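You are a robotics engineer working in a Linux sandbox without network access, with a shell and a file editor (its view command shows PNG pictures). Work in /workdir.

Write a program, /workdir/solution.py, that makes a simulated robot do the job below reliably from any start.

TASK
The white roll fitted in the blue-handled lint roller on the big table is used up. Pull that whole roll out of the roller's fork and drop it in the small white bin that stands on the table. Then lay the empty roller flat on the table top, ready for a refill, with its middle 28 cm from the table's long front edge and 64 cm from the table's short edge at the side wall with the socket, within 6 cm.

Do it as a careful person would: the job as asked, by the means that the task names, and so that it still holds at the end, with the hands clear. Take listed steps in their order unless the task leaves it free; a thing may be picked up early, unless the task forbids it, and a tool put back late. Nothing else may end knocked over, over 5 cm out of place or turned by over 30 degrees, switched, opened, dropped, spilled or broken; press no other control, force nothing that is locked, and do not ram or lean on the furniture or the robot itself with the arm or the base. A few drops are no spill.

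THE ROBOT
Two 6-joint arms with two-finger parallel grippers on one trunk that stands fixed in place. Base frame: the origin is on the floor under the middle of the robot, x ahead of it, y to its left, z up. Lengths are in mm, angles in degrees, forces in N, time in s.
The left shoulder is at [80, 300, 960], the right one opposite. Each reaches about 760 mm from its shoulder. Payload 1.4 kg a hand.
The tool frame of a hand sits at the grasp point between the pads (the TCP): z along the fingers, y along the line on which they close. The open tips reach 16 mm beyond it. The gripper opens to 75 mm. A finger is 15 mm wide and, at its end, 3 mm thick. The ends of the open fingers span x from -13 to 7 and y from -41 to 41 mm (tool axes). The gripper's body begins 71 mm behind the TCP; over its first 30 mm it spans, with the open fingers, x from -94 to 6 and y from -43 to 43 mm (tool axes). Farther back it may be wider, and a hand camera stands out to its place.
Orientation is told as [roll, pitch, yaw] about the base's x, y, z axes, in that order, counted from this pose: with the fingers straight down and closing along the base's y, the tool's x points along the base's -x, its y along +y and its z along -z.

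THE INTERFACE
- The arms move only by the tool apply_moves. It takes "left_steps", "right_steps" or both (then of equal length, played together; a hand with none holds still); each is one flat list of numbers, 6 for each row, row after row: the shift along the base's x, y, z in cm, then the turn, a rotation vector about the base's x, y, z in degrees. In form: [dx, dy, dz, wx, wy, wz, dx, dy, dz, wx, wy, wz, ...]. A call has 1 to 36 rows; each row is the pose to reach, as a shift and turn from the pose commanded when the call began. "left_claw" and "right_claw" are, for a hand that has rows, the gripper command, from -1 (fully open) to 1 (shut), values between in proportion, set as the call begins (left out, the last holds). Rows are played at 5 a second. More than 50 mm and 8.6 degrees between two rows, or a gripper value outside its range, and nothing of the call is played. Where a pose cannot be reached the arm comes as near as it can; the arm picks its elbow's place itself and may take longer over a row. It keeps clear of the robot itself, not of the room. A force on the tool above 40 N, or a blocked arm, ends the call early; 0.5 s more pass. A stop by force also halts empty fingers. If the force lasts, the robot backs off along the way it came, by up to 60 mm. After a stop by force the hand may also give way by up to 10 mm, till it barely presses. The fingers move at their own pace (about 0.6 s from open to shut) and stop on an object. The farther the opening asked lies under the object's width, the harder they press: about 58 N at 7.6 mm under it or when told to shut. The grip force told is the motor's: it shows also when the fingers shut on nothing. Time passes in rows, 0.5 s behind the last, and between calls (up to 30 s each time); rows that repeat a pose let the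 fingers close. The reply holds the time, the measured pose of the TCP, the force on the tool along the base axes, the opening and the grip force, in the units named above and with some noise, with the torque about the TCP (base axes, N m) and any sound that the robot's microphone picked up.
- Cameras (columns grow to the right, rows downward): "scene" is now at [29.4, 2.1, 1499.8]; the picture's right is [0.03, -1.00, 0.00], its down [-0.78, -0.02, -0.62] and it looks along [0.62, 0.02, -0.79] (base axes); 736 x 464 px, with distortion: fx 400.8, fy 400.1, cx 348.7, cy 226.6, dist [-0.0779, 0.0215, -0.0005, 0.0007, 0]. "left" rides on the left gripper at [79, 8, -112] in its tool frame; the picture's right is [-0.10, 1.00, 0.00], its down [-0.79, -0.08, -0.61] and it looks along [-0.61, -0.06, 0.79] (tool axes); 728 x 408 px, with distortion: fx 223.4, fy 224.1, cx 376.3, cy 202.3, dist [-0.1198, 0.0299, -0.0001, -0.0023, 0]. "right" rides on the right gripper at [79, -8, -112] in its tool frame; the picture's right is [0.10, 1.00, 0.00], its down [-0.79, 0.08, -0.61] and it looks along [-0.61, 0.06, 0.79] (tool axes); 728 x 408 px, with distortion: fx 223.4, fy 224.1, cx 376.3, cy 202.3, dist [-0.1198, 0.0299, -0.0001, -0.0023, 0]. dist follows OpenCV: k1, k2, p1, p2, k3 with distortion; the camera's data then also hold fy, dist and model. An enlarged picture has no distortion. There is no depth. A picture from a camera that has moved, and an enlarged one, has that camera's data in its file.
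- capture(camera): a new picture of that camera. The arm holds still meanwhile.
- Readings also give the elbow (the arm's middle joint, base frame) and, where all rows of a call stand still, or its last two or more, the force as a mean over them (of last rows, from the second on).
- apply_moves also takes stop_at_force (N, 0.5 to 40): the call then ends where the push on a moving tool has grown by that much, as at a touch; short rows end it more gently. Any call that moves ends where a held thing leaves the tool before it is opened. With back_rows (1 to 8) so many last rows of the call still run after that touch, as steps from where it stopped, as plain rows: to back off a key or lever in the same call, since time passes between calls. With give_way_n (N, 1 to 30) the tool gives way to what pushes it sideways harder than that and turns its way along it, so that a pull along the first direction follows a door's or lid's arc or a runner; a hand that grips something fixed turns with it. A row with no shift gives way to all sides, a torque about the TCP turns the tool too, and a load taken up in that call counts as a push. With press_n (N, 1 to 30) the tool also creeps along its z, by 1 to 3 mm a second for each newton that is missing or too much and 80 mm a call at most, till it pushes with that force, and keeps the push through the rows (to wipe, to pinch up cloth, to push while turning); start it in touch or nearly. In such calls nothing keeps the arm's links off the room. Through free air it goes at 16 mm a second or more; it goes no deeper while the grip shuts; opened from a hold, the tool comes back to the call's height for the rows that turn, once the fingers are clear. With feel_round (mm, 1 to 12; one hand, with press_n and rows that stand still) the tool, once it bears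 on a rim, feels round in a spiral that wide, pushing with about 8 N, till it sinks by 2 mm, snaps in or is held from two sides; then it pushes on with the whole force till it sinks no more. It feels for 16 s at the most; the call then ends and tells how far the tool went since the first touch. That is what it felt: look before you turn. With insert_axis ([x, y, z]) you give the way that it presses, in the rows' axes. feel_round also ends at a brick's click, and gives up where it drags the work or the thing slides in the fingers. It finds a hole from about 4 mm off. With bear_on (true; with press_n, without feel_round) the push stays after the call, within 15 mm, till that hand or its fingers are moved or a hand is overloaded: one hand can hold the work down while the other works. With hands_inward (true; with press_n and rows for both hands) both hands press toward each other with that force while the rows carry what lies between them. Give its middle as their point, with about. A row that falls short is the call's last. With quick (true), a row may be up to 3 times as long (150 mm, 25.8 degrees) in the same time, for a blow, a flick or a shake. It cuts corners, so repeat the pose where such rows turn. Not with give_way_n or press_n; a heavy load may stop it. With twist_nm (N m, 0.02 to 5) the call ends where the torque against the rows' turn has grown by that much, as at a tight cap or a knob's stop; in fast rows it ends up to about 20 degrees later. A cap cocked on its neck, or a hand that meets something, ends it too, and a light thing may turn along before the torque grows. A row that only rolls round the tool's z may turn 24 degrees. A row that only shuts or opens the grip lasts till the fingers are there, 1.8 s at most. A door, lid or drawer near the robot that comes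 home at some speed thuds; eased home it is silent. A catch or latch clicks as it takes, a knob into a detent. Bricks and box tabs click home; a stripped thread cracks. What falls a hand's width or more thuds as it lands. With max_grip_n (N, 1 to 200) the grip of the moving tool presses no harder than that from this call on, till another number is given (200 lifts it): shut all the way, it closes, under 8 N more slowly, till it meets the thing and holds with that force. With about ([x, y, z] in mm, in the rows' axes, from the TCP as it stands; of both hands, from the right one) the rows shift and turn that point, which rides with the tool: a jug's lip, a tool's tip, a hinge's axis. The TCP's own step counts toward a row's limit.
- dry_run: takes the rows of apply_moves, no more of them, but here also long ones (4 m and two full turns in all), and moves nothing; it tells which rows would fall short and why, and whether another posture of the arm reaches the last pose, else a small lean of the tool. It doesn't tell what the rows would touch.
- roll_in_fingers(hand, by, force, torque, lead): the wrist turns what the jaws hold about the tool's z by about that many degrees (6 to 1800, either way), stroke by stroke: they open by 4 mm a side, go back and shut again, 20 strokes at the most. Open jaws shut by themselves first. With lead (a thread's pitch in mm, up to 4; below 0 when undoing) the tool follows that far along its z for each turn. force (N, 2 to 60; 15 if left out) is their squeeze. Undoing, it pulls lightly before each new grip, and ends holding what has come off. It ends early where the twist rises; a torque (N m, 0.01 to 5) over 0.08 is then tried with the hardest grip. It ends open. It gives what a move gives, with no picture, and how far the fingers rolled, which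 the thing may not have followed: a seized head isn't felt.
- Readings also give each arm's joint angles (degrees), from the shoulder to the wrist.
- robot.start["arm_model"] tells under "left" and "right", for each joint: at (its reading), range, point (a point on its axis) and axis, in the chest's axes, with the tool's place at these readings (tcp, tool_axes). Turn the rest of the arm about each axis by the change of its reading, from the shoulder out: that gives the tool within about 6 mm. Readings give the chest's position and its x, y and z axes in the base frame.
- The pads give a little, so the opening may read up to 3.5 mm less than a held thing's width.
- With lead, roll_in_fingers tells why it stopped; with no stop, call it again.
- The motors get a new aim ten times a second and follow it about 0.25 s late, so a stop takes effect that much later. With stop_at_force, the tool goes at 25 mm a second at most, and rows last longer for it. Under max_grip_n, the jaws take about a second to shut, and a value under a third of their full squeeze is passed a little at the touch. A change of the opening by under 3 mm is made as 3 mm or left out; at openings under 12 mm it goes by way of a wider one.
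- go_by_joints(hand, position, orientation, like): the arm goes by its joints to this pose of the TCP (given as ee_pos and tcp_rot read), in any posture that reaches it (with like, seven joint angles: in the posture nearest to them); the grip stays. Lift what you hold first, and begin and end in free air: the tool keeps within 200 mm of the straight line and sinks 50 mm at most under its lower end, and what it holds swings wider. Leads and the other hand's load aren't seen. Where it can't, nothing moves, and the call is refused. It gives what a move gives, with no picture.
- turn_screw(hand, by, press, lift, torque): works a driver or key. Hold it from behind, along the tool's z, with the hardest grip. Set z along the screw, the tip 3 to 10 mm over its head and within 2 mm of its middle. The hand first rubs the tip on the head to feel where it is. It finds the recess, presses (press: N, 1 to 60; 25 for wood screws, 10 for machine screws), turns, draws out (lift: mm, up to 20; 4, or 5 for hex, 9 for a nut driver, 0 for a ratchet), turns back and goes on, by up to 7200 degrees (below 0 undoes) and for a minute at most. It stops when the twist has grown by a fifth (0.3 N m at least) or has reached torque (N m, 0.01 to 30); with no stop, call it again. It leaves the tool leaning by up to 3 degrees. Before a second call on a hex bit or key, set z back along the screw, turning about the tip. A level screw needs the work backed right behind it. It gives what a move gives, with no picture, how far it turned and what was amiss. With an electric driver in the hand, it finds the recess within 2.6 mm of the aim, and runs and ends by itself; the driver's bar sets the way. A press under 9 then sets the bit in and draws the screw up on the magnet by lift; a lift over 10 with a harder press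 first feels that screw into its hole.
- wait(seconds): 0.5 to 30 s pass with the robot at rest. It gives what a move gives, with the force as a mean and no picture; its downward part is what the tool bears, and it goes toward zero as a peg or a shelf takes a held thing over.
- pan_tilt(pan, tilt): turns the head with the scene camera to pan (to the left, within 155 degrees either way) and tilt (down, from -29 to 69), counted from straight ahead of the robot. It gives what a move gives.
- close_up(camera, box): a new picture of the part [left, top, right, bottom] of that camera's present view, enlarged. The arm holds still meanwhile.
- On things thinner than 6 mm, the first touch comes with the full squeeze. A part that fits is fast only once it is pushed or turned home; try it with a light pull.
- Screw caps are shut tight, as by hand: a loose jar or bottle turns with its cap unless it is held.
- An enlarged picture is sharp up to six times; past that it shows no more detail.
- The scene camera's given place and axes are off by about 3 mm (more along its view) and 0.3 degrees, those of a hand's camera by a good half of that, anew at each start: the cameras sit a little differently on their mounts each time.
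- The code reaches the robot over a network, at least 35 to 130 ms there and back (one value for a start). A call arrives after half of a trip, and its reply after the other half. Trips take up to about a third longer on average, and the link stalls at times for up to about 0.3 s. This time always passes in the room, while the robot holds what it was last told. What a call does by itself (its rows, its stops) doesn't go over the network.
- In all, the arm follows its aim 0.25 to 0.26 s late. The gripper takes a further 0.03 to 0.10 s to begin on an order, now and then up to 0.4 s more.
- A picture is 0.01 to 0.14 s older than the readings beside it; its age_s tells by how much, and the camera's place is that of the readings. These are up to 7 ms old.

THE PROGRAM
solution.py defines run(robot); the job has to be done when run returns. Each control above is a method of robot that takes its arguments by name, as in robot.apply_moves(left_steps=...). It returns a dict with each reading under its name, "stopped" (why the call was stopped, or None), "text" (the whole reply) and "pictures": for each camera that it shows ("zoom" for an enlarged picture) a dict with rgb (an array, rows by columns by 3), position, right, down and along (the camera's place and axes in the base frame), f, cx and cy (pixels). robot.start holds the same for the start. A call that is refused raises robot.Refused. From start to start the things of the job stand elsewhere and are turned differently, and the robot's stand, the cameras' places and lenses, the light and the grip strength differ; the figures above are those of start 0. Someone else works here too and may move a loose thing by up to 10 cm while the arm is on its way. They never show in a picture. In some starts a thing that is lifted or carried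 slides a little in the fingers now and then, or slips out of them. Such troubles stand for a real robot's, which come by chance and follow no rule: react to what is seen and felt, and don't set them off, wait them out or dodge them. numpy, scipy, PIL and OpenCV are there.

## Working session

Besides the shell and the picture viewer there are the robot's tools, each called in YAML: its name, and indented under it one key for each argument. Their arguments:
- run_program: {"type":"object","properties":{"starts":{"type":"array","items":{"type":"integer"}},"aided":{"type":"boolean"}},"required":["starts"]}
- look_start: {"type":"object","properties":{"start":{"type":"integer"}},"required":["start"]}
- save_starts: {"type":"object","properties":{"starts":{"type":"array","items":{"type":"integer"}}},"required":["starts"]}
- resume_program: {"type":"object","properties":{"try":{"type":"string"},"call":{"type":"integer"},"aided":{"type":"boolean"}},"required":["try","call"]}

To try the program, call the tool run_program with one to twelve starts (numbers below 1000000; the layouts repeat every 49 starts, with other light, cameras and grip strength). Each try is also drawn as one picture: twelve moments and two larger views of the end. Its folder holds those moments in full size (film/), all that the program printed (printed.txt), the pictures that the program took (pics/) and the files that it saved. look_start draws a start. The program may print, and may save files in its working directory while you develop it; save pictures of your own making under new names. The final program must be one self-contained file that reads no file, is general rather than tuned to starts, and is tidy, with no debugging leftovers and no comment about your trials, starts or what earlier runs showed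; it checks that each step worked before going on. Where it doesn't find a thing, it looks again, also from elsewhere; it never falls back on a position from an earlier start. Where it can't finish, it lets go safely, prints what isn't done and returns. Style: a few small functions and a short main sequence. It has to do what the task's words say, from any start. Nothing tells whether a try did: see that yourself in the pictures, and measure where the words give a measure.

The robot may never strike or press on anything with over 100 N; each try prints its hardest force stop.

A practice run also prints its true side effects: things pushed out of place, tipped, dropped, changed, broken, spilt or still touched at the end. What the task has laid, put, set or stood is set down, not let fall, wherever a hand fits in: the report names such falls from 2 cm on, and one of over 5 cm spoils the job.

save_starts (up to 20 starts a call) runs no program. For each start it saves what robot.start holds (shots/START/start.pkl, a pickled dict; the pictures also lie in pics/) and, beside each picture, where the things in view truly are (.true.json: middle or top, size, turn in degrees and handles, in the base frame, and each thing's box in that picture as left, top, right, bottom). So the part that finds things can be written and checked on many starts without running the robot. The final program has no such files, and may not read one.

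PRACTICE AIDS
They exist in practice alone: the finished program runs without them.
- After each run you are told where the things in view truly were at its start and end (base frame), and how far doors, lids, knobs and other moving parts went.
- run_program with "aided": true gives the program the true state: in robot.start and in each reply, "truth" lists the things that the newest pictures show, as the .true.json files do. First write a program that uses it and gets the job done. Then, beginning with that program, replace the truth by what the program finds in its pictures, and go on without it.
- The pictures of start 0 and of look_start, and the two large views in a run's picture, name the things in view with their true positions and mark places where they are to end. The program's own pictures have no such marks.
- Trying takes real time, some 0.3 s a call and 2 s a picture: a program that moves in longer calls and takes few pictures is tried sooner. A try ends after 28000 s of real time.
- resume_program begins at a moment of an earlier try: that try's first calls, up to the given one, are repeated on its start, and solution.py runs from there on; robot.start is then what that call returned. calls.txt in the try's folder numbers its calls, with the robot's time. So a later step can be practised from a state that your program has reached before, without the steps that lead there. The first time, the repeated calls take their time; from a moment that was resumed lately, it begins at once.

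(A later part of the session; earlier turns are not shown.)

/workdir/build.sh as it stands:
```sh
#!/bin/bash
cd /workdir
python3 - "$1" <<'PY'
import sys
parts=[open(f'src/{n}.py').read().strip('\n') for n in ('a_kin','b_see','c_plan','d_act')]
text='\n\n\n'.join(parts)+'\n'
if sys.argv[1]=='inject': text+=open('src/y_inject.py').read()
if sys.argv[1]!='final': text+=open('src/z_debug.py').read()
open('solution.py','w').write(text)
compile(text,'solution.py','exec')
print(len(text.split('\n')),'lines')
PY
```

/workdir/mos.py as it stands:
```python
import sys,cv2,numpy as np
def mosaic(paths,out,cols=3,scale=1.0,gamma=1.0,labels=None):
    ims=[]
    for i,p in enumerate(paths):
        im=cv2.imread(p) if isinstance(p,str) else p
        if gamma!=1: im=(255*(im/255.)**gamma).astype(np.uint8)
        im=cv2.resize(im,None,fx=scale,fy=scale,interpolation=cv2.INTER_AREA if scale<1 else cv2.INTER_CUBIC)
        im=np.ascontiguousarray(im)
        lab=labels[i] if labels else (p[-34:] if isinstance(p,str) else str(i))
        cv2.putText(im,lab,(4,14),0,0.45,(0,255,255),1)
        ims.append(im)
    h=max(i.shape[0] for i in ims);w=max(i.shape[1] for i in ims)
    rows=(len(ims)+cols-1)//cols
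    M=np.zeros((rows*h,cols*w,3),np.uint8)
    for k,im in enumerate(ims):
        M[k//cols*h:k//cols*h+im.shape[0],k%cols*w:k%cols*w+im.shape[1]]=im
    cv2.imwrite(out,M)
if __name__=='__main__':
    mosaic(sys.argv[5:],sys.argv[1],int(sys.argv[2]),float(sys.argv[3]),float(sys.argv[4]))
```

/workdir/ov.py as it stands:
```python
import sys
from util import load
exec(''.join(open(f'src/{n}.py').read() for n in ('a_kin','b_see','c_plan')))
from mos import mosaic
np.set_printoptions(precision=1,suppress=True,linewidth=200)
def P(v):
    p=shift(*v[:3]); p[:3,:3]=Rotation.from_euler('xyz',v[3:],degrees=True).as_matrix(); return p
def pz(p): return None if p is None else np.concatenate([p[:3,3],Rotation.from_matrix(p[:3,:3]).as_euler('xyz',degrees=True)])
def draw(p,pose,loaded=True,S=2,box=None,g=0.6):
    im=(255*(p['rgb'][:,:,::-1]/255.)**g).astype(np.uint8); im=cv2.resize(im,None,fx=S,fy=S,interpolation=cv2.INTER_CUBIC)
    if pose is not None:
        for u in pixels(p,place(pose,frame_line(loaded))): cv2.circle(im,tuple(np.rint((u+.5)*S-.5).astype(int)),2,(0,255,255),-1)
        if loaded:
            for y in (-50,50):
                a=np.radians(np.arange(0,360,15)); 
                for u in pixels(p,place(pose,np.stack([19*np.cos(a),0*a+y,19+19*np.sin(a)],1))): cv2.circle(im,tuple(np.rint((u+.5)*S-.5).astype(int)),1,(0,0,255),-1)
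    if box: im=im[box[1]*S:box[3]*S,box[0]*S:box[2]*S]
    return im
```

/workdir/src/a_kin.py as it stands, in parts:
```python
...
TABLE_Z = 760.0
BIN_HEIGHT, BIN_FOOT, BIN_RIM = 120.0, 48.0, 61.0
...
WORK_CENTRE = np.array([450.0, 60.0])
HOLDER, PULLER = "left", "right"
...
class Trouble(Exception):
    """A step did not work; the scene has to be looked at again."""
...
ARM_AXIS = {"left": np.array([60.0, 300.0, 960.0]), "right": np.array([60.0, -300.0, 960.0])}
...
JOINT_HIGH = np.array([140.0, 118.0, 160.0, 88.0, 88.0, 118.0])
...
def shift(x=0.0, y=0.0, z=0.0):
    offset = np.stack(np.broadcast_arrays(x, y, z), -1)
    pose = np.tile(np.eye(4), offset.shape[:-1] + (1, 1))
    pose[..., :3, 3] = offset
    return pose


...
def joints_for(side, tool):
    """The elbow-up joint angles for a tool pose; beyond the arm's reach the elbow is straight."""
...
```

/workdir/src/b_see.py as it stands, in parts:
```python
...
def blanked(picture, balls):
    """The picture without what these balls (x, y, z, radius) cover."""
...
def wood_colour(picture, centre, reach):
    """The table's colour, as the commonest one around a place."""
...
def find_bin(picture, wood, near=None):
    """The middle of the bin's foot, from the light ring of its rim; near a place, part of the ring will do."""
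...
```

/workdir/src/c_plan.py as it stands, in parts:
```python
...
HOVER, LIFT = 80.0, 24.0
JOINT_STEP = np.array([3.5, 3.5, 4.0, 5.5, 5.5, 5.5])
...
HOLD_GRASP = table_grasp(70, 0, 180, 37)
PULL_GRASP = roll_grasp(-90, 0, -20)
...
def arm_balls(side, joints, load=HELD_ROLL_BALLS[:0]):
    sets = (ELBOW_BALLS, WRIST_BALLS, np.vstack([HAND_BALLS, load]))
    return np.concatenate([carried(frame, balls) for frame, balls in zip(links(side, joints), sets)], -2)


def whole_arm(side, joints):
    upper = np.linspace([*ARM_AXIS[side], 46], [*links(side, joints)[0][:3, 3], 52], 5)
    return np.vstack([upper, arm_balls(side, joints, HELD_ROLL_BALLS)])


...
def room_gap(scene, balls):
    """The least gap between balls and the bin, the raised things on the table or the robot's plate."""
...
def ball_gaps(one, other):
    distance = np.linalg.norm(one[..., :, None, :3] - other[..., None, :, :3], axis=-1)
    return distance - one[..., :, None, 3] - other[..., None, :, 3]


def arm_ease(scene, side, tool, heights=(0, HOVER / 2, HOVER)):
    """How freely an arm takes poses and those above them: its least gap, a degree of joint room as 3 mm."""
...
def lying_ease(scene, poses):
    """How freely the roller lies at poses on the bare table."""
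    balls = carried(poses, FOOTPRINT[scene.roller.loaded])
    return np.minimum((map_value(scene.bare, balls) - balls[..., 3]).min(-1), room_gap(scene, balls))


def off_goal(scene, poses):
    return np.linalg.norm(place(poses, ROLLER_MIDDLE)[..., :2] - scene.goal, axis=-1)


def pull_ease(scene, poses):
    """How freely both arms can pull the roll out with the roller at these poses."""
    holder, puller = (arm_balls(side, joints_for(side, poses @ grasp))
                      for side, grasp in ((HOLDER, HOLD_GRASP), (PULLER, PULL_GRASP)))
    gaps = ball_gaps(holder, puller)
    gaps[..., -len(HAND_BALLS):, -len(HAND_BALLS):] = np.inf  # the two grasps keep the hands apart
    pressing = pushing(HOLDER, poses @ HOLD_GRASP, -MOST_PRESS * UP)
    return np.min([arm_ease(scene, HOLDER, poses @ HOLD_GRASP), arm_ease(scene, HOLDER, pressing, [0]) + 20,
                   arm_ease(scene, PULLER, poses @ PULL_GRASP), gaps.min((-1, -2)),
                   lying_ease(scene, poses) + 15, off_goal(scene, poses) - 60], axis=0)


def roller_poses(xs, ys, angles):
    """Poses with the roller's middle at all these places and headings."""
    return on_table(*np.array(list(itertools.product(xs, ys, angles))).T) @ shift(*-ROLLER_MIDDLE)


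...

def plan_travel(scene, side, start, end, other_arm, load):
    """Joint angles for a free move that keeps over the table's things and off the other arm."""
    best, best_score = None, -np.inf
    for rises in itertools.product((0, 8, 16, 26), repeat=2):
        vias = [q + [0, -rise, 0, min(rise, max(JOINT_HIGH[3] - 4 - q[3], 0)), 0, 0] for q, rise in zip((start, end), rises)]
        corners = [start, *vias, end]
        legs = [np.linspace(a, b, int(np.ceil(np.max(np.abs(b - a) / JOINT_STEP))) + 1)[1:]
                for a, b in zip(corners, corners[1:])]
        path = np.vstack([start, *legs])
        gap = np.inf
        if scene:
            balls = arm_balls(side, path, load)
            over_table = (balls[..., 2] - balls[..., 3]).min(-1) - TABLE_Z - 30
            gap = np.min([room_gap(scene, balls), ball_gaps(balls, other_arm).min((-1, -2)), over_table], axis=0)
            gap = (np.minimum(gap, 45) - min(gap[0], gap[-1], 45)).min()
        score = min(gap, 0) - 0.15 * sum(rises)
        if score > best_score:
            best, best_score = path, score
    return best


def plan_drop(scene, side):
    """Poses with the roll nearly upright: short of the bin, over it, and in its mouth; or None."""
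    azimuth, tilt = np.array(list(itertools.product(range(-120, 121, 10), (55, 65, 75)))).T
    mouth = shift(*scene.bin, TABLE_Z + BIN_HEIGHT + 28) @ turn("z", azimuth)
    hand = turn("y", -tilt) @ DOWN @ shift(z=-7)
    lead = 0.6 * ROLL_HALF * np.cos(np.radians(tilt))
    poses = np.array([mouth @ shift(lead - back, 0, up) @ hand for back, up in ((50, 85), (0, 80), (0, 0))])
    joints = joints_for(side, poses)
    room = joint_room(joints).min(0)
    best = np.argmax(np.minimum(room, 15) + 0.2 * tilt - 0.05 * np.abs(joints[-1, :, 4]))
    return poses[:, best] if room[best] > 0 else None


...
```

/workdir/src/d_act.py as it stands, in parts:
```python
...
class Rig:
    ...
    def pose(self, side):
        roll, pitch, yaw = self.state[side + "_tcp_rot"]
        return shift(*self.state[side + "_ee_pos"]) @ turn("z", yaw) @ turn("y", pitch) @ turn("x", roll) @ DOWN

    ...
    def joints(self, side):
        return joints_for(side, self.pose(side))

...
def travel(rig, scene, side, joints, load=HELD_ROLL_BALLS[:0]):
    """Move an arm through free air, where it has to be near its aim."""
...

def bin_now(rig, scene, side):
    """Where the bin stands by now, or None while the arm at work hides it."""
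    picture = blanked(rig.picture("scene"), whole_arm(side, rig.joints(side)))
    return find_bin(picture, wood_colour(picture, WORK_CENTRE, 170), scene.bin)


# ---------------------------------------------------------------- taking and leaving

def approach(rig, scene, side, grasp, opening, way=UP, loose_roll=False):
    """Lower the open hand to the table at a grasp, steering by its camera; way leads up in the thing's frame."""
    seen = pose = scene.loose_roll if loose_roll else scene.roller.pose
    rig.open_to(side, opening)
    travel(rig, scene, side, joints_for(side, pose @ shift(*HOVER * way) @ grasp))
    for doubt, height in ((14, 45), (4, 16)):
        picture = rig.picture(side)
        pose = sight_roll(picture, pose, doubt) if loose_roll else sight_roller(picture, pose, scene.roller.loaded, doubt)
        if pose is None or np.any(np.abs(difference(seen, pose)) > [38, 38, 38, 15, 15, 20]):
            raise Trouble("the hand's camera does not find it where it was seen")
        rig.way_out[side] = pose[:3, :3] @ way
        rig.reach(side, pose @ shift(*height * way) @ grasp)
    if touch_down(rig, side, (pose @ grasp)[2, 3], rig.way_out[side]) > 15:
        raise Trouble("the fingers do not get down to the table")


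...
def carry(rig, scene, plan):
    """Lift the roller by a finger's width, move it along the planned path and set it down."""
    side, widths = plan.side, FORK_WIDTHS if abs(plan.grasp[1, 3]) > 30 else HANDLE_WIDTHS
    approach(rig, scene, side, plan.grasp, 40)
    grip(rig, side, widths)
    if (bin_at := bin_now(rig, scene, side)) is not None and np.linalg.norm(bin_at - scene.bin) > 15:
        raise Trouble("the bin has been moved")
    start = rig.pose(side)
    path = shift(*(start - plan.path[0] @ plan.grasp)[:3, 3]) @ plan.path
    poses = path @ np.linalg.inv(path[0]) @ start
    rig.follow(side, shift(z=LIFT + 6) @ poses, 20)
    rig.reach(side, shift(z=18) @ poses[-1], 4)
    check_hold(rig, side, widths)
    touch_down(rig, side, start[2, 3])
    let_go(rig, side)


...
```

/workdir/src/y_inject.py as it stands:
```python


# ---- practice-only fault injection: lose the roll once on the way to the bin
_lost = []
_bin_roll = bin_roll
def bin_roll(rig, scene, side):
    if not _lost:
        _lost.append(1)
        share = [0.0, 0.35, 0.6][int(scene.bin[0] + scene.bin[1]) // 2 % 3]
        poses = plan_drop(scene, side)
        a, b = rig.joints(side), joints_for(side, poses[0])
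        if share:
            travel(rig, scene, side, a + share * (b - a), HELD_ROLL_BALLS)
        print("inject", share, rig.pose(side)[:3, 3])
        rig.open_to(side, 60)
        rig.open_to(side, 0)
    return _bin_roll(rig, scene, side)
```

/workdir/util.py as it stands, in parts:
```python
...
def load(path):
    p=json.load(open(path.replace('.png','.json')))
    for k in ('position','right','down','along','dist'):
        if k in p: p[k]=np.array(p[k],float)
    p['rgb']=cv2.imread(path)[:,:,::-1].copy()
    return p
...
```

```bash
cd /workdir && cat > t20.py <<'E'
exec(open('ov.py').read())
import glob,re,ast
# hand-camera pictures at the hover pose: can the bin be found in them?
out=[]
for d in sorted(glob.glob('runs/02[0-3]_*')):
    L=open(d+'/log.txt').read().split('\n')
    pics=sorted(glob.glob(d+'/pics/*_left.png')+glob.glob(d+'/pics/*_right.png'))[2:]
    k=0; binpos=None; first=False; tcp=None
    for i,l in enumerate(L):
        if l.startswith('>> approach'): first=True
        m=re.search(r'-> \[([^]]*)\]',l)
        if m: tcp=np.array(m[1].split(),float)
        if "capture {'camera': 'left'}" in l or "capture {'camera': 'right'}" in l:
            f=pics[k]; k+=1
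            m=re.search(r"\('bin', (\[[^]]*\])",L[i+1])
            if m: binpos=np.array(ast.literal_eval(m[1]))[:2]
            if first:
                first=False
                p=load(f)
                try: w=wood_colour(p,tcp,110)
                except Trouble: continue
                b=find_bin(p,w,binpos)
                out.append((np.linalg.norm(tcp[:2]-binpos),f,None if b is None else b-binpos,p['position'][2]))
        m=re.search(r"\('bin', (\[[^]]*\])",l)
        if m: binpos=np.array(ast.literal_eval(m[1]))[:2]
out.sort(key=lambda o:o[0])
seen=set()
for o in out:
    key=(o[1].split('/')[1],round(o[0]/10))
    if key in seen: continue
    seen.add(key)
    if o[0]<260 or o[2] is not None: print('%.0f'%o[0],o[1][5:],o[2],'%.0f'%o[3])
E
python3 t20.py
```

```text
94 023_start55/pics/165_left.png [  37. -111.] 923
114 022_start58/pics/157_right.png [ 8. -6.] 946
115 022_start58/pics/133_right.png [ 8. -6.] 949
134 023_start58/pics/133_left.png [ 20. -48.] 948
143 021_start91/pics/080_right.png None 972
172 022_start60/pics/211_left.png None 915
174 021_start51/pics/077_right.png [-3.  5.] 972
176 022_start60/pics/145_left.png None 919
177 021_start70/pics/134_left.png [ 34. -54.] 967
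179 021_start92/pics/129_left.png None 918
179 021_start82/pics/072_right.png None 972
184 021_start69/pics/011_left.png [ 11. -52.] 970
185 021_start92/pics/075_right.png None 972
186 023_start60/pics/135_left.png None 950
186 023_start58/pics/077_right.png None 972
188 022_start58/pics/077_right.png None 971
189 020_start4/pics/074_right.png [11.  5.] 972
192 021_start82/pics/130_left.png None 917
193 020_start29/pics/074_right.png [-5. 11.] 971
193 021_start70/pics/075_right.png None 967
198 021_start69/pics/078_right.png None 971
199 020_start4/pics/281_right.png None 916
202 021_start82/pics/011_left.png [15. -2.] 972
205 020_start10/pics/082_right.png None 971
208 023_start55/pics/110_right.png [-11.  -5.] 973
210 021_start70/pics/011_left.png None 970
217 021_start92/pics/011_left.png None 971
218 021_start69/pics/057_left.png None 904
220 021_start91/pics/140_left.png [ 18. -59.] 966
238 020_start29/pics/010_left.png [-18.   8.] 970
250 022_start61/pics/186_right.png [-19.  26.] 972
250 021_start70/pics/054_left.png None 896
251 021_start51/pics/013_left.png [ 17. -39.] 970
253 020_start10/pics/011_left.png [46. 88.] 973
256 021_start69/pics/135_left.png None 972
260 021_start92/pics/054_left.png None 897
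268 023_start61/pics/139_right.png [-17.  12.] 972
276 022_start57/pics/149_right.png [5. 2.] 971
317 022_start61/pics/011_left.png [ 49. -74.] 972
317 023_start61/pics/011_left.png [ 49. -74.] 972
321 023_start55/pics/043_left.png [ 13. -12.] 972
322 023_start58/pics/011_left.png [  22. -106.] 971
322 022_start58/pics/011_left.png [  18. -114.] 971
326 022_start61/pics/086_right.png [-35.  32.] 971
333 023_start61/pics/075_right.png [-25.  12.] 970
```

```bash
cd /workdir && cat t4.py
```

```text
import sys,time
from util import truth
exec(''.join(open(f'src/{n}.py').read() for n in ('a_kin','b_see','c_plan')))
np.set_printoptions(precision=0,suppress=True,linewidth=200)
def fake(s,dbin=(0,0)):
    th=truth(s); tc=np.array(th['clothes care table']['top'][:2]); d=np.array(th['blue roller drum']['centre']); h=np.array(th['blue lint roller']['centre'])-d
    R=on_table(d[0],d[1],np.degrees(np.arctan2(h[1],h[0]))); b=np.array(th['table bin']['centre'][:2])+dbin
    def poly(P):
        m=np.zeros(GRID.shape[:2],np.uint8); cv2.fillPoly(m,[np.rint((np.array(P,float)-[547,371]+tc-GRID[0,0])/CELL).astype(np.int32)[:,::-1].copy()],1); return m>0
    raised=poly([[673,305],[620,266],[682,175],[745,215]])|poly([[851,322],[756,381],[726,336],[821,277]])
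    cov=raised|poly([[6,684],[358,331],[430,400],[500,560],[774,558],[538,1016]])|poly([[690,0],[800,-110],[1130,200],[1000,330]])|((GRID-tc)@[.7071,.7071]<-485)
    eye=np.array([20,0,735.]); hidden=np.zeros_like(cov)
    for height in np.linspace(0,120,9):
        sc=eye[2]/(eye[2]-height); hidden|=np.linalg.norm(GRID-eye[:2]-(b-eye[:2])*sc,axis=-1)<bin_radius(height)*sc
    return Scene(Roller(R,True),b,tc+[-24,-271.5],distance_to(cov|(hidden&(distance_to(cov&~hidden)<40))),distance_to(raised),False,None)
def gname(g):
    for i,G in enumerate(FRAME_GRASPS):
        if np.allclose(G,g): return i
def desc(sc,c):
    if c is None: return 'NONE'
    e,_=carry_path(sc,c.side,c.grasp,c.path[-1]); T=c.path[-1]
    return '%s g%d to %s %4.0f ease st %.0f way %.0f end %.0f lie %.0f'%(c.side[0],gname(c.grasp),place(T,ROLLER_MIDDLE)[:2],heading(T),arm_ease(sc,c.side,sc.roller.pose@c.grasp),e,arm_ease(sc,c.side,T@c.grasp),lying_ease(sc,T))
if __name__=='__main__':
  for s in (map(int,sys.argv[1:]) if len(sys.argv)>1 else range(49)):
    sc=fake(s); t0=time.time(); pe=pull_ease(sc,sc.roller.pose); out='%2d pe %4.0f '%(s,pe); W=sc.roller.pose
    if pe<20:
        c=plan_to_work_place(sc); out+=desc(sc,c)
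        if c is None: print(out); continue
        W=c.path[-1]; out+=' pe %.0f'%pull_ease(sc,W)
    t1=time.time()
    sc=sc._replace(roller=Roller(W,False)); c=plan_to_goal(sc); out+=' | '+desc(sc,c)
    if c: out+=' off %.0f'%np.linalg.norm(place(c.path[-1],ROLLER_MIDDLE)[:2]-sc.goal)
    d=plan_drop(sc,"right")[2]; q=joints_for('right',d)
    print(out,'| drop %.0f %.0f %.0f'%(np.degrees(np.arccos(-d[2,2])),joint_room(q),arm_ease(sc,'right',d,[0])),'%.1f %.1f'%(t1-t0,time.time()-t1))
```

```bash
cd /workdir && python3 - <<'E'
p='src/c_plan.py'; s=open(p).read()
old=s[s.index('def plan_travel('):s.index('def plan_drop(')]
new='''def plan_travel(scene, side, start, end, other_arm, load):
    """Joint angles for a free move: up, across higher than the bin, and down, clear of the other arm."""
    best, best_score = None, -np.inf
    for rises in itertools.product(range(0, 29, 7), repeat=2):
        vias = [q + [0, -rise, 0, np.clip(JOINT_HIGH[3] - 4 - q[3], 0, rise), 0, 0]
                for q, rise in zip((start, end), rises)]
        up, across, down = (np.linspace(a, b, int(np.ceil(np.max(np.abs(b - a) / JOINT_STEP))) + 1)
                            for a, b in zip((start, *vias), (*vias, end)))
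        path = np.vstack([up, across[1:], down[1:]])
        balls = arm_balls(side, path, load)
        lowest = (balls[..., 2] - balls[..., 3]).min(-1) - TABLE_Z
        gap = np.minimum(ball_gaps(balls, other_arm).min((-1, -2)), room_gap(scene, balls) if scene else np.inf)
        over_bin = lowest[len(up) - 1:][:len(across)].min() - BIN_HEIGHT
        score = min(gap.min() - min(gap[0], gap[-1], 45), 0) + 0.5 * min(over_bin - 25, 0) - 0.15 * sum(rises)
        if score > best_score:
            best, best_score = path, score
    return best


'''
s=s.replace(old,new)
old=s[s.index('    return np.min([arm_ease(scene, HOLDER, poses @ HOLD_GRASP)'):s.index('def roller_poses(')]
new='''    to_bin = np.linalg.norm((poses @ PULL_GRASP)[..., :2, 3] - scene.bin, axis=-1)
    return np.min([arm_ease(scene, HOLDER, poses @ HOLD_GRASP), arm_ease(scene, HOLDER, pressing, [0]) + 20,
                   arm_ease(scene, PULLER, poses @ PULL_GRASP), gaps.min((-1, -2)), (to_bin - 100) / 3.5,
                   lying_ease(scene, poses) + 15, off_goal(scene, poses) - 60], axis=0)


'''
s=s.replace(old,new)
open(p,'w').write(s)
p='src/d_act.py'; s=open(p).read()
old=s[s.index('def bin_now('):s.index('# ---------------------------------------------------------------- taking and leaving')]
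new='''def bin_now(rig, scene):
    """Where the bin stands by now, or None while an arm hides it."""
    picture = blanked(rig.picture("scene"), np.vstack([whole_arm(side, rig.joints(side)) for side in ARM_AXIS]))
    return find_bin(picture, wood_colour(picture, WORK_CENTRE, 220), scene.bin)


def check_bin(rig, scene):
    if (bin_at := bin_now(rig, scene)) is not None and np.linalg.norm(bin_at - scene.bin) > 15:
        raise Trouble("the bin has been moved")


'''
s=s.replace(old,new)
s=s.replace('''    if (bin_at := bin_now(rig, scene, side)) is not None and np.linalg.norm(bin_at - scene.bin) > 15:
        raise Trouble("the bin has been moved")
    start = rig.pose(side)''','''    check_bin(rig, scene)
    start = rig.pose(side)''')
s=s.replace('bin_now(rig, scene, side)','bin_now(rig, scene)')
s=s.replace('''    travel(rig, scene, side, joints_for(side, pose @ shift(*HOVER * way) @ grasp))
''','''    travel(rig, scene, side, joints_for(side, pose @ shift(*HOVER * way) @ grasp))
    check_bin(rig, scene)
''')
open(p,'w').write(s)
E
sed -i "s/out+=' pe %.0f'%pull_ease(sc,W)/out+=' pe %.0f d %.0f'%(pull_ease(sc,W),np.linalg.norm(W[:2,3]-sc.bin))/" t4.py; timeout 550 python3 t4.py | sed -E 's/ ease / /g; s/ \| drop.*//' | cut -c1-150
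```

```text
 0 pe -165 l g3 to [445. 165.]   70 st 62 way 63 end 63 lie 141 pe 42 d 275 | l g0 to [523. 100.]   60 st 91 way 65 end 32 lie 98 off 0
 1 pe  -61 l g0 to [310. 240.]  100 st 81 way 70 end 84 lie 50 pe 42 d 249 | l g0 to [523. 100.]   60 st 84 way 35 end 32 lie 69 off 0
 2 pe   15 l g0 to [460. 150.]   70 st 53 way 84 end 82 lie 112 pe 40 d 243 | l g1 to [559.  64.]  100 st 64 way 64 end 53 lie 73 off 0
 3 pe  -61 l g2 to [355. 165.]   70 st 73 way 69 end 92 lie 78 pe 43 d 333 | l g0 to [488.  64.]   70 st 109 way 68 end 35 lie 76 off 0
 4 pe  -57 l g1 to [400.  90.]  110 st 113 way 106 end 127 lie 93 pe 43 d 268 | r g14 to [665. -43.]   40 st 97 way 48 end 46 lie 76 off 0
 5 pe  -22 l g0 to [355. 105.]   70 st 44 way 44 end 106 lie 45 pe 43 d 335 | l g1 to [559.  -7.]  120 st 104 way 31 end 36 lie 31 off 0
 6 pe  -95 l g3 to [445. 150.]   70 st 158 way 57 end 57 lie 51 pe 52 d 293 | r g4 to [594.  28.]   40 st 112 way 51 end 52 lie 51 off 0
 7 pe   57  | l g1 to [559.  -8.]  120 st 147 way 69 end 36 lie 95 off 0
 8 pe  -11 l g0 to [355. 105.]   70 st 55 way 55 end 106 lie 45 pe 43 d 427 | l g1 to [559.  -7.]  120 st 104 way 65 end 36 lie 95 off 0
 9 pe  -25 l g0 to [370. 135.]  110 st 76 way 106 end 99 lie 104 pe 44 d 257 | l g0 to [523. 100.]   60 st 99 way 65 end 32 lie 100 off 0
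10 pe  -34 l g0 to [355.  45.]  110 st 68 way 10 end 81 lie 80 pe 41 d 246 | l g0 to [488.  64.]   70 st 81 way 68 end 35 lie 108 off 0
11 pe  -30 l g0 to [355. 150.]  110 st 94 way 109 end 106 lie 93 pe 53 d 329 | l g1 to [559.  64.]  110 st 78 way 82 end 83 lie 94 off 0
12 pe -129 l g2 to [370.  90.]   70 st 38 way 60 end 60 lie 102 pe 57 d 365 | l g1 to [523.  28.]   80 st 107 way 69 end 31 lie 115 off 0
13 pe   39  | l g1 to [559.  -8.]  120 st 109 way 64 end 36 lie 69 off 0
14 pe   -6 l g0 to [325. 165.]  100 st 73 way 72 end 103 lie 52 pe 48 d 270 | l g0 to [488.  64.]   70 st 103 way 42 end 35 lie 66 off 0
15 pe  -94 l g3 to [460. 150.]   70 st 153 way 60 end 60 lie 59 pe 50 d 395 | l g1 to [559.  -7.]  120 st 64 way 64 end 36 lie 95 off 0
16 pe  -63 l g0 to [340. 165.]  110 st 72 way 61 end 112 lie 41 pe 40 d 302 | l g1 to [523.  28.]  110 st 64 way 53 end 84 lie 53 off 0
17 pe -118 l g2 to [370. 150.]   70 st 70 way 57 end 87 lie 51 pe 57 d 355 | l g1 to [594. 100.]  120 st 76 way 76 end 54 lie 81 off 0
18 pe -102 l g2 to [355. 165.]   70 st 97 way 48 end 92 lie 28 pe 43 d 329 | l g1 to [523.  28.]   80 st 70 way 48 end 31 lie 80 off 0
19 pe  -95 l g3 to [475. 165.]   70 st 118 way 69 end 69 lie 110 pe 42 d 269 | l g1 to [559.  64.]  100 st 56 way 56 end 53 lie 83 off 0
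20 pe  -10 l g0 to [355. 150.]   70 st 35 way 38 end 97 lie 42 pe 41 d 245 | l g10 to [507.  44.]   10 st 45 way 20 end 20 lie 21 off 23
21 pe  -28 l g0 to [310. 180.]  100 st 42 way 51 end 88 lie 42 pe 41 d 243 | l g7 to [507.  60.] -130 st 43 way 8 end 24 lie 8 off 36
22 pe  -86 l g3 to [400. 165.]   70 st 97 way 53 end 53 lie 63 pe 41 d 244 | l g1 to [559.  64.]  100 st 64 way 53 end 53 lie 53 off 0
23 pe  -40 l g2 to [370. 135.]   70 st 73 way 79 end 80 lie 59 pe 40 d 241 | l g6 to [594.  29.]  120 st 42 way 34 end 91 lie 37 off 0
24 pe   35  | r g4 to [594.  28.]   50 st 80 way 66 end 36 lie 95 off 0
25 pe  -49 l g0 to [385.  15.]  120 st 46 way 57 end 55 lie 38 pe 42 d 248 | l g1 to [559.  64.]  120 st 120 way 58 end 103 lie 95 off 0
26 pe  -67 l g0 to [400.  90.]  110 st 36 way 69 end 79 lie 93 pe 43 d 251 | l g1 to [559.  64.]  110 st 127 way 107 end 83 lie 94 off 0
27 pe  -92 r g0 to [370.  60.]  120 st 73 way 43 end 43 lie 110 pe 39 d 240 | l g1 to [523.  28.]  120 st 105 way 105 end 124 lie 95 off 0
28 pe  -60 l g0 to [475. 165.]   70 st 49 way 49 end 79 lie 110 pe 42 d 281 | l g1 to [559.  64.]  100 st 56 way 56 end 53 lie 98 off 0
29 pe  -26 l g0 to [295. 240.]  100 st 86 way 26 end 72 lie 61 pe 25 d 188 | l g11 to [523. 100.]  150 st 68 way 31 end 50 lie 38 off 0
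30 pe  -74 r g0 to [430.   0.]  110 st 66 way 43 end 43 lie 101 pe 44 d 270 | l g1 to [559.  -8.]  120 st 173 way 69 end 36 lie 95 off 0
31 pe  -25 l g0 to [445. 165.]   80 st 81 way 48 end 88 lie 28 pe 43 d 257 | l g6 to [559.  -8.]  170 st 56 way 31 end 34 lie 31 off 0
32 pe -170 l g2 to [385. 165.]   70 st 52 way 68 end 96 lie 48 pe 50 d 335 | l g1 to [523.  28.]   80 st 66 way 66 end 31 lie 81 off 0
33 pe  -61 l g0 to [310. 195.]  100 st 43 way 40 end 88 lie 31 pe 38 d 236 | l g11 to [531.  44.]  180 st 94 way 16 end 35 lie 21 off 18
34 pe -149 l g2 to [355. 165.]   70 st 64 way 48 end 92 lie 28 pe 43 d 358 | l g1 to [523.  28.]   80 st 70 way 48 end 31 lie 80 off 0
35 pe -160 l g3 to [415. 210.]   80 st 80 way 44 end 44 lie 27 pe 40 d 242 | l g1 to [559.  64.]  130 st 73 way 33 end 48 lie 33 off 0
36 pe   67  | l g1 to [559.  -8.]  120 st 147 way 69 end 36 lie 95 off 0
37 pe -152 l g4 to [490. 150.]   70 st 70 way 36 end 46 lie 79 pe 41 d 340 | l g1 to [559.  -8.]  120 st 52 way 61 end 36 lie 94 off 0
38 pe  -56 l g1 to [385. 120.]  110 st 45 way 77 end 107 lie 93 pe 42 d 370 | r g4 to [594.  28.]   50 st 119 way 66 end 36 lie 95 off 0
39 pe  -21 l g0 to [355. 120.]   70 st 44 way 44 end 109 lie 68 pe 43 d 370 | l g1 to [559.  64.]  100 st 96 way 83 end 53 lie 98 off 0
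40 pe  -32 r g0 to [385. -30.]  120 st 70 way 74 end 74 lie 57 pe 42 d 248 | l g1 to [559.  -8.]  120 st 120 way 69 end 36 lie 95 off 0
41 pe -184 l g2 to [340. 195.]   80 st 57 way 56 end 76 lie 36 pe 41 d 245 | l g6 to [488.  64.]  170 st 38 way 31 end 38 lie 31 off 0
42 pe  -25 l g0 to [295. 225.]  100 st 44 way 41 end 73 lie 21 pe 33 d 216 | l g11 to [488.  64.]  150 st 79 way 31 end 60 lie 33 off 0
43 pe  -25 l g0 to [325. 165.]  100 st 44 way 60 end 103 lie 42 pe 42 d 248 | l g11 to [551.  25.] -170 st 110 way 10 end 28 lie 10 off 33
44 pe   35  | l g1 to [594. 100.]  120 st 51 way 35 end 54 lie 41 off 0
45 pe  -65 l g0 to [355. 135.]  110 st 62 way 62 end 104 lie 56 pe 52 d 373 | l g1 to [523.  28.]  110 st 81 way 76 end 120 lie 94 off 0
46 pe -185 l g2 to [370. 120.]   70 st 58 way 49 end 73 lie 29 pe 44 d 259 | l g6 to [559.  -7.]  160 st 50 way 31 end 37 lie 35 off 0
47 pe  -31 l g0 to [325. 225.]  100 st 95 way 70 end 99 lie 50 pe 46 d 261 | l g1 to [523. 100.]  100 st 60 way 35 end 66 lie 35 off 0
48 pe  -25 l g0 to [475. 135.]   80 st 60 way 54 end 67 lie 71 pe 41 d 314 | l g1 to [559.  -8.]  120 st 89 way 69 end 36 lie 77 off 0
```

```bash
cd /workdir && ./build.sh dev
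```

```text
1043 lines
```

run_program:
  starts: [98,99,101,103,105,111,112,113]
  aided: true

```text
start 98: the program ran to its end; ended at 256 s after 190 calls; force stops 0; side effects: none; picture: runs/024_start98/film.png
truly, at the start (base frame, mm): blue lint roller middle [562.0, 169.0, 774.0], turned 60.0 degrees; table bin middle [547.0, -147.0, 820.0], turned 25.0 degrees; clothes care table top [547.0, 371.0, 760.0], turned -45.0 degrees; blue roller drum middle [497.0, 206.0, 779.0], turned to 0.0 degrees (shut 0.0, open 360.0); blue roller's outer sheet middle [679.0, 240.0, 780.0], its own corners [[664.0, 289.0, 807.0], [717.0, 207.0, 807.0], [687.0, 187.0, 802.0], [634.0, 269.0, 802.0]], 48% lying open; wrapped refill drum middle [788.0, 329.0, 779.0], turned to 0.0 degrees (shut 0.0, open 360.0); refill wrapper middle [788.0, 329.0, 780.0], its own corners [[745.0, 351.0, 799.0], [830.0, 302.0, 799.0], [829.0, 301.0, 799.0], [744.0, 350.0, 799.0]], 37% lying open; polo shirt middle [394.0, 719.0, 762.0], its own corners (two of the hem, then the upper outer ends) [[6.0, 684.0, 762.0], [358.0, 331.0, 762.0], [774.0, 558.0, 761.0], [233.0, 1100.0, 761.0]], the middle of its top edge [615.0, 940.0, 762.0], 100% lying open
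truly, at the end (base frame, mm): blue lint roller middle [515.0, 102.0, 768.0], turned 160.0 degrees; blue roller's fitted roll middle [560.0, -144.0, 817.0], turned -164.0 degrees; table bin middle [549.0, -147.0, 820.0], turned 24.0 degrees; clothes care table top [547.0, 371.0, 760.0], turned -45.0 degrees; polo shirt middle [394.0, 719.0, 762.0], its own corners (two of the hem, then the upper outer ends) [[6.0, 684.0, 762.0], [358.0, 331.0, 762.0], [774.0, 558.0, 761.0], [233.0, 1100.0, 761.0]], the middle of its top edge [615.0, 940.0, 762.0], 100% lying open
truly, parts that move: blue roller drum turns from 0 (shut) to 360 (open) degrees: 0 at the start, -2.2 to 0.1 on the way, -2.2 at the end; wrapped refill drum turns from 0 (shut) to 360 (open) degrees: 0 at the start, 0 to 0 on the way, 0 at the end; fabric spray pump slides from 0 (shut) to 5 (open) mm: -0 at the start, -0 to -0 on the way, -0 at the end; top care table drawer slides from 0 (shut) to 359 (open) mm: 0 at the start, 0 to 0 on the way, 0 at the end
Step broken off: a pose is out of the left arm's reach

start 99: the program ran to its end; ended at 194 s after 153 calls; force stops 0; side effects: none; picture: runs/024_start99/film.png
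truly, at the start (base frame, mm): blue lint roller middle [453.0, 176.0, 774.0], turned -40.0 degrees; table bin middle [417.0, -62.0, 820.0], turned -109.0 degrees; clothes care table top [547.0, 371.0, 760.0], turned -45.0 degrees; blue roller drum middle [501.0, 232.0, 779.0], turned to 0.0 degrees (shut 0.0, open 360.0); blue roller's outer sheet middle [679.0, 240.0, 780.0], its own corners [[664.0, 289.0, 807.0], [717.0, 207.0, 807.0], [687.0, 187.0, 802.0], [634.0, 269.0, 802.0]], 48% lying open; wrapped refill drum middle [788.0, 329.0, 779.0], turned to 0.0 degrees (shut 0.0, open 360.0); wrapped refill roll middle [788.0, 329.0, 779.0], turned -30.0 degrees; refill wrapper middle [788.0, 329.0, 780.0], its own corners [[745.0, 351.0, 799.0], [830.0, 302.0, 799.0], [829.0, 301.0, 799.0], [744.0, 350.0, 799.0]], 37% lying open; polo shirt middle [394.0, 719.0, 762.0], its own corners (two of the hem, then the upper outer ends) [[6.0, 684.0, 762.0], [358.0, 331.0, 762.0], [774.0, 558.0, 761.0], [233.0, 1100.0, 761.0]], the middle of its top edge [615.0, 940.0, 762.0], 100% lying open
truly, at the end (base frame, mm): blue lint roller middle [525.0, 95.0, 768.0], turned -170.0 degrees; blue roller's fitted roll middle [431.0, -61.0, 817.0], turned 167.0 degrees; table bin middle [418.0, -62.0, 820.0], turned -109.0 degrees; clothes care table top [547.0, 371.0, 760.0], turned -45.0 degrees; polo shirt middle [394.0, 719.0, 762.0], its own corners (two of the hem, then the upper outer ends) [[6.0, 684.0, 762.0], [358.0, 331.0, 762.0], [774.0, 558.0, 761.0], [233.0, 1100.0, 761.0]], the middle of its top edge [615.0, 940.0, 762.0], 100% lying open
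truly, parts that move: blue roller drum turns from 0 (shut) to 360 (open) degrees: 0 at the start, -15.1 to 1.3 on the way, -5.8 at the end; wrapped refill drum turns from 0 (shut) to 360 (open) degrees: 0 at the start, 0 to 0 on the way, 0 at the end; top care table drawer slides from 0 (shut) to 359 (open) mm: 0 at the start, 0 to 0 on the way, 0 at the end

start 101: the program ran to its end; ended at 192 s after 154 calls; force stops 0; side effects: none; picture: runs/024_start101/film.png
truly, at the start (base frame, mm): blue lint roller middle [348.0, 123.0, 774.0], turned 115.0 degrees; blue roller's fitted roll middle [281.0, 91.0, 779.0], turned 115.0 degrees; table bin middle [551.0, -153.0, 820.0], turned 100.0 degrees; clothes care table top [512.0, 335.0, 760.0], turned -45.0 degrees; blue roller drum middle [281.0, 91.0, 779.0], turned to 0.0 degrees (shut 0.0, open 360.0); blue roller's outer sheet middle [643.0, 205.0, 780.0], its own corners [[628.0, 254.0, 807.0], [682.0, 171.0, 807.0], [652.0, 152.0, 802.0], [598.0, 234.0, 802.0]], 48% lying open; wrapped refill roll middle [753.0, 293.0, 779.0], turned -30.0 degrees; wrapped refill drum middle [753.0, 293.0, 779.0], turned to 0.0 degrees (shut 0.0, open 360.0); refill wrapper middle [753.0, 293.0, 780.0], its own corners [[710.0, 316.0, 799.0], [794.0, 267.0, 799.0], [793.0, 265.0, 799.0], [709.0, 314.0, 799.0]], 37% lying open; polo shirt middle [358.0, 684.0, 762.0], its own corners (two of the hem, then the upper outer ends) [[-29.0, 649.0, 762.0], [322.0, 295.0, 762.0], [738.0, 522.0, 761.0], [197.0, 1064.0, 761.0]], the middle of its top edge [580.0, 905.0, 762.0], 100% lying open; top care table drawer middle [715.0, -243.0, 618.0], slid to 0.0 (shut 0.0, open 359.0); fabric spray pump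 middle [813.0, 389.0, 912.0], slid to -0.0 (shut 0.0, open 5.0); fabric spray bottle middle [813.0, 389.0, 830.0], turned -45.0 degrees
truly, at the end (base frame, mm): blue lint roller middle [489.0, 64.0, 768.0], turned 161.0 degrees; blue roller's fitted roll middle [566.0, -152.0, 818.0], turned -170.0 degrees; table bin middle [552.0, -153.0, 820.0], turned 100.0 degrees; clothes care table top [512.0, 335.0, 760.0], turned -45.0 degrees; polo shirt middle [358.0, 684.0, 762.0], its own corners (two of the hem, then the upper outer ends) [[-29.0, 649.0, 762.0], [322.0, 295.0, 762.0], [738.0, 522.0, 761.0], [197.0, 1064.0, 761.0]], the middle of its top edge [580.0, 905.0, 762.0], 100% lying open
truly, parts that move: blue roller drum turns from 0 (shut) to 360 (open) degrees: 0 at the start, -4.9 to 0.4 on the way, -4.9 at the end; wrapped refill drum turns from 0 (shut) to 360 (open) degrees: 0 at the start, 0 to 0 on the way, 0 at the end; top care table drawer slides from 0 (shut) to 359 (open) mm: 0 at the start, 0 to 0 on the way, 0 at the end; fabric spray pump slides from 0 (shut) to 5 (open) mm: -0 at the start, -0 to -0 on the way, -0 at the end

start 103: the program ran to its end; ended at 200 s after 159 calls; force stops 0; side effects: none; picture: runs/024_start103/film.png
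truly, at the start (base frame, mm): blue lint roller middle [368.0, 69.0, 774.0], turned 123.0 degrees; blue roller's fitted roll middle [306.0, 29.0, 779.0], turned 123.0 degrees; table bin middle [588.0, -178.0, 820.0], turned -137.0 degrees; clothes care table top [583.0, 264.0, 760.0], turned -45.0 degrees; blue roller drum middle [306.0, 29.0, 779.0], turned to 0.0 degrees (shut 0.0, open 360.0); polo shirt middle [429.0, 613.0, 762.0], its own corners (two of the hem, then the upper outer ends) [[42.0, 578.0, 762.0], [393.0, 225.0, 762.0], [809.0, 452.0, 761.0], [268.0, 993.0, 761.0]], the middle of its top edge [650.0, 834.0, 762.0], 100% lying open; blue roller's outer sheet middle [714.0, 134.0, 780.0], its own corners [[699.0, 183.0, 807.0], [752.0, 101.0, 807.0], [722.0, 81.0, 802.0], [669.0, 163.0, 802.0]], 48% lying open
truly, at the end (base frame, mm): blue lint roller middle [551.0, -6.0, 768.0], turned -159.0 degrees; blue roller's fitted roll middle [604.0, -174.0, 818.0], turned -167.0 degrees; table bin middle [589.0, -178.0, 820.0], turned -137.0 degrees; clothes care table top [583.0, 264.0, 760.0], turned -45.0 degrees; polo shirt middle [429.0, 613.0, 762.0], its own corners (two of the hem, then the upper outer ends) [[42.0, 578.0, 762.0], [393.0, 225.0, 762.0], [809.0, 452.0, 761.0], [268.0, 993.0, 761.0]], the middle of its top edge [650.0, 834.0, 762.0], 100% lying open
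truly, parts that move: blue roller drum turns from 0 (shut) to 360 (open) degrees: 0 at the start, -45.2 to 0 on the way, -27.7 at the end; wrapped refill drum turns from 0 (shut) to 360 (open) degrees: 0 at the start, 0 to 0 on the way, 0 at the end; top care table drawer slides from 0 (shut) to 359 (open) mm: 0 at the start, 0 to 0 on the way, 0 at the end

start 105: the program ran to its end; ended at 141 s after 115 calls; force stops 0; side effects: none; picture: runs/024_start105/film.png
truly, at the start (base frame, mm): blue lint roller middle [404.0, 79.0, 774.0], turned -173.0 degrees; blue roller's fitted roll middle [413.0, 6.0, 779.0], turned -173.0 degrees; table bin middle [552.0, -263.0, 820.0], turned -165.0 degrees; clothes care table top [583.0, 264.0, 760.0], turned -45.0 degrees; blue roller drum middle [413.0, 6.0, 779.0], turned to 0.0 degrees (shut 0.0, open 360.0); polo shirt middle [429.0, 613.0, 762.0], its own corners (two of the hem, then the upper outer ends) [[42.0, 578.0, 762.0], [393.0, 225.0, 762.0], [809.0, 452.0, 761.0], [268.0, 993.0, 761.0]], the middle of its top edge [650.0, 834.0, 762.0], 100% lying open; blue roller's outer sheet middle [714.0, 134.0, 780.0], its own corners [[699.0, 183.0, 807.0], [752.0, 101.0, 807.0], [722.0, 81.0, 802.0], [669.0, 163.0, 802.0]], 48% lying open; wrapped refill drum middle [824.0, 223.0, 779.0], turned to 0.0 degrees (shut 0.0, open 360.0); refill wrapper middle [824.0, 223.0, 780.0], its own corners [[780.0, 245.0, 799.0], [865.0, 196.0, 799.0], [864.0, 195.0, 799.0], [779.0, 244.0, 799.0]], 37% lying open
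truly, at the end (base frame, mm): blue lint roller middle [578.0, -17.0, 768.0], turned 149.0 degrees; blue roller's fitted roll middle [574.0, -268.0, 821.0], turned -172.0 degrees; table bin middle [552.0, -263.0, 820.0], turned -165.0 degrees; clothes care table top [583.0, 264.0, 760.0], turned -45.0 degrees; polo shirt middle [429.0, 613.0, 762.0], its own corners (two of the hem, then the upper outer ends) [[42.0, 578.0, 762.0], [393.0, 225.0, 762.0], [809.0, 452.0, 761.0], [268.0, 993.0, 761.0]], the middle of its top edge [650.0, 834.0, 762.0], 100% lying open; blue roller drum middle [574.0, -268.0, 821.0], turned to 27.9 degrees (shut 0.0, open 360.0)
truly, parts that move: blue roller drum turns from 0 (shut) to 360 (open) degrees: 0 at the start, -0.1 to 27.9 on the way, 27.9 at the end; wrapped refill drum turns from 0 (shut) to 360 (open) degrees: 0 at the start, 0 to 0 on the way, 0 at the end; top care table drawer slides from 0 (shut) to 359 (open) mm: 0 at the start, 0 to 0 on the way, 0 at the end

start 111: the program ran to its end; ended at 222 s after 157 calls; force stops 0; side effects: none; picture: runs/024_start111/film.png
truly, at the start (base frame, mm): blue lint roller middle [361.0, 33.0, 774.0], turned 152.0 degrees; blue roller's fitted roll middle [327.0, -32.0, 779.0], turned 152.0 degrees; table bin middle [488.0, -211.0, 820.0], turned 144.0 degrees; clothes care table top [583.0, 264.0, 760.0], turned -45.0 degrees; blue roller drum middle [327.0, -32.0, 779.0], turned to 0.0 degrees (shut 0.0, open 360.0); polo shirt middle [429.0, 613.0, 762.0], its own corners (two of the hem, then the upper outer ends) [[42.0, 578.0, 762.0], [393.0, 225.0, 762.0], [809.0, 452.0, 761.0], [268.0, 993.0, 761.0]], the middle of its top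 edge [650.0, 834.0, 762.0], 100% lying open; blue roller's outer sheet middle [714.0, 134.0, 780.0], its own corners [[699.0, 183.0, 807.0], [752.0, 101.0, 807.0], [722.0, 81.0, 802.0], [669.0, 163.0, 802.0]], 48% lying open; wrapped refill drum middle [824.0, 223.0, 779.0], turned to 0.0 degrees (shut 0.0, open 360.0); refill wrapper middle [824.0, 223.0, 780.0], its own corners [[780.0, 245.0, 799.0], [865.0, 196.0, 799.0], [864.0, 195.0, 799.0], [779.0, 244.0, 799.0]], 37% lying open
truly, at the end (base frame, mm): blue lint roller middle [550.0, -2.0, 768.0], turned -160.0 degrees; blue roller's fitted roll middle [561.0, -287.0, 819.0], turned 162.0 degrees; table bin middle [544.0, -285.0, 820.0], turned 141.0 degrees; clothes care table top [583.0, 264.0, 760.0], turned -45.0 degrees; polo shirt middle [429.0, 613.0, 762.0], its own corners (two of the hem, then the upper outer ends) [[42.0, 578.0, 762.0], [393.0, 225.0, 762.0], [809.0, 452.0, 761.0], [268.0, 993.0, 761.0]], the middle of its top edge [650.0, 834.0, 762.0], 100% lying open; blue roller drum middle [561.0, -287.0, 819.0], turned to -46.6 degrees (shut 0.0, open 360.0)
truly, parts that move: blue roller drum turns from 0 (shut) to 360 (open) degrees: 0 at the start, -46.6 to 0.1 on the way, -46.6 at the end; wrapped refill drum turns from 0 (shut) to 360 (open) degrees: 0 at the start, 0 to 0 on the way, 0 at the end; top care table drawer slides from 0 (shut) to 359 (open) mm: 0 at the start, 0 to 0 on the way, 0 at the end; fabric spray pump slides from 0 (shut) to 5 (open) mm: -0 at the start, -0 to -0 on the way, -0 at the end
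Step broken off: the bin has been moved
Step broken off: a pose is out of the left arm's reach

start 112: the program ran to its end; ended at 202 s after 157 calls; force stops 1, the hardest at 40 N; side effects: none; picture: runs/024_start112/film.png
truly, at the start (base frame, mm): blue lint roller middle [304.0, 167.0, 774.0], turned -156.0 degrees; blue roller's fitted roll middle [334.0, 100.0, 779.0], turned -156.0 degrees; table bin middle [472.0, -141.0, 820.0], turned -119.0 degrees; clothes care table top [512.0, 335.0, 760.0], turned -45.0 degrees; blue roller drum middle [334.0, 100.0, 779.0], turned to 0.0 degrees (shut 0.0, open 360.0); blue roller's outer sheet middle [643.0, 205.0, 780.0], its own corners [[628.0, 254.0, 807.0], [682.0, 171.0, 807.0], [652.0, 152.0, 802.0], [598.0, 234.0, 802.0]], 48% lying open; wrapped refill drum middle [753.0, 293.0, 779.0], turned to 0.0 degrees (shut 0.0, open 360.0); refill wrapper middle [753.0, 293.0, 780.0], its own corners [[710.0, 316.0, 799.0], [794.0, 267.0, 799.0], [793.0, 265.0, 799.0], [709.0, 314.0, 799.0]], 37% lying open; polo shirt middle [358.0, 684.0, 762.0], its own corners (two of the hem, then the upper outer ends) [[-29.0, 649.0, 762.0], [322.0, 295.0, 762.0], [738.0, 522.0, 761.0], [197.0, 1064.0, 761.0]], the middle of its top edge [580.0, 905.0, 762.0], 100% lying open; top care table drawer middle [715.0, -243.0, 618.0], slid to 0.0 (shut 0.0, open 359.0); fabric spray pump middle [813.0, 389.0, 912.0], slid to -0.0 (shut 0.0, open 5.0); fabric spray bottle middle [813.0, 389.0, 830.0], turned -45.0 degrees
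truly, at the end (base frame, mm): blue lint roller middle [483.0, 68.0, 768.0], turned 170.0 degrees; blue roller's fitted roll middle [490.0, -140.0, 819.0], turned -157.0 degrees; table bin middle [473.0, -141.0, 820.0], turned -119.0 degrees; clothes care table top [512.0, 335.0, 760.0], turned -45.0 degrees; polo shirt middle [358.0, 684.0, 762.0], its own corners (two of the hem, then the upper outer ends) [[-29.0, 649.0, 762.0], [322.0, 295.0, 762.0], [738.0, 522.0, 761.0], [197.0, 1064.0, 761.0]], the middle of its top edge [580.0, 905.0, 762.0], 100% lying open
truly, parts that move: blue roller drum turns from 0 (shut) to 360 (open) degrees: 0 at the start, -18.2 to 9.8 on the way, 8.4 at the end; wrapped refill drum turns from 0 (shut) to 360 (open) degrees: 0 at the start, 0 to 0 on the way, 0 at the end; top care table drawer slides from 0 (shut) to 359 (open) mm: 0 at the start, 0 to 0 on the way, 0 at the end; fabric spray pump slides from 0 (shut) to 5 (open) mm: -0 at the start, -0 to -0 on the way, -0 at the end

start 113: the program ran to its end; ended at 201 s after 157 calls; force stops 0; side effects: none; picture: runs/024_start113/film.png
truly, at the start (base frame, mm): blue lint roller middle [446.0, 12.0, 774.0], turned 10.0 degrees; blue roller's fitted roll middle [433.0, 84.0, 779.0], turned 10.0 degrees; table bin middle [553.0, -296.0, 820.0], turned -97.0 degrees; clothes care table top [583.0, 264.0, 760.0], turned -45.0 degrees; blue roller drum middle [433.0, 84.0, 779.0], turned to 0.0 degrees (shut 0.0, open 360.0); polo shirt middle [429.0, 613.0, 762.0], its own corners (two of the hem, then the upper outer ends) [[42.0, 578.0, 762.0], [393.0, 225.0, 762.0], [809.0, 452.0, 761.0], [268.0, 993.0, 761.0]], the middle of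 its top edge [650.0, 834.0, 762.0], 100% lying open; blue roller's outer sheet middle [714.0, 134.0, 780.0], its own corners [[699.0, 183.0, 807.0], [752.0, 101.0, 807.0], [722.0, 81.0, 802.0], [669.0, 163.0, 802.0]], 48% lying open; wrapped refill drum middle [824.0, 223.0, 779.0], turned to 0.0 degrees (shut 0.0, open 360.0); refill wrapper middle [824.0, 223.0, 780.0], its own corners [[780.0, 245.0, 799.0], [865.0, 196.0, 799.0], [864.0, 195.0, 799.0], [779.0, 244.0, 799.0]], 37% lying open
truly, at the end (base frame, mm): blue lint roller middle [566.0, -9.0, 768.0], turned -149.0 degrees; blue roller's fitted roll middle [568.0, -300.0, 818.0], turned 174.0 degrees; table bin middle [554.0, -296.0, 820.0], turned -97.0 degrees; clothes care table top [583.0, 264.0, 760.0], turned -45.0 degrees; polo shirt middle [429.0, 613.0, 762.0], its own corners (two of the hem, then the upper outer ends) [[42.0, 578.0, 762.0], [393.0, 225.0, 762.0], [809.0, 452.0, 761.0], [268.0, 993.0, 761.0]], the middle of its top edge [650.0, 834.0, 762.0], 100% lying open; blue roller drum middle [568.0, -300.0, 818.0], turned to -2.6 degrees (shut 0.0, open 360.0)
truly, parts that move: blue roller drum turns from 0 (shut) to 360 (open) degrees: 0 at the start, -2.6 to 1.5 on the way, -2.6 at the end; wrapped refill drum turns from 0 (shut) to 360 (open) degrees: 0 at the start, 0 to 0 on the way, 0 at the end; fabric spray pump slides from 0 (shut) to 5 (open) mm: -0 at the start, -0 to -0 on the way, -0 at the end; top care table drawer slides from 0 (shut) to 359 (open) mm: 0 at the start, 0 to 0 on the way, 0 at the end
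```

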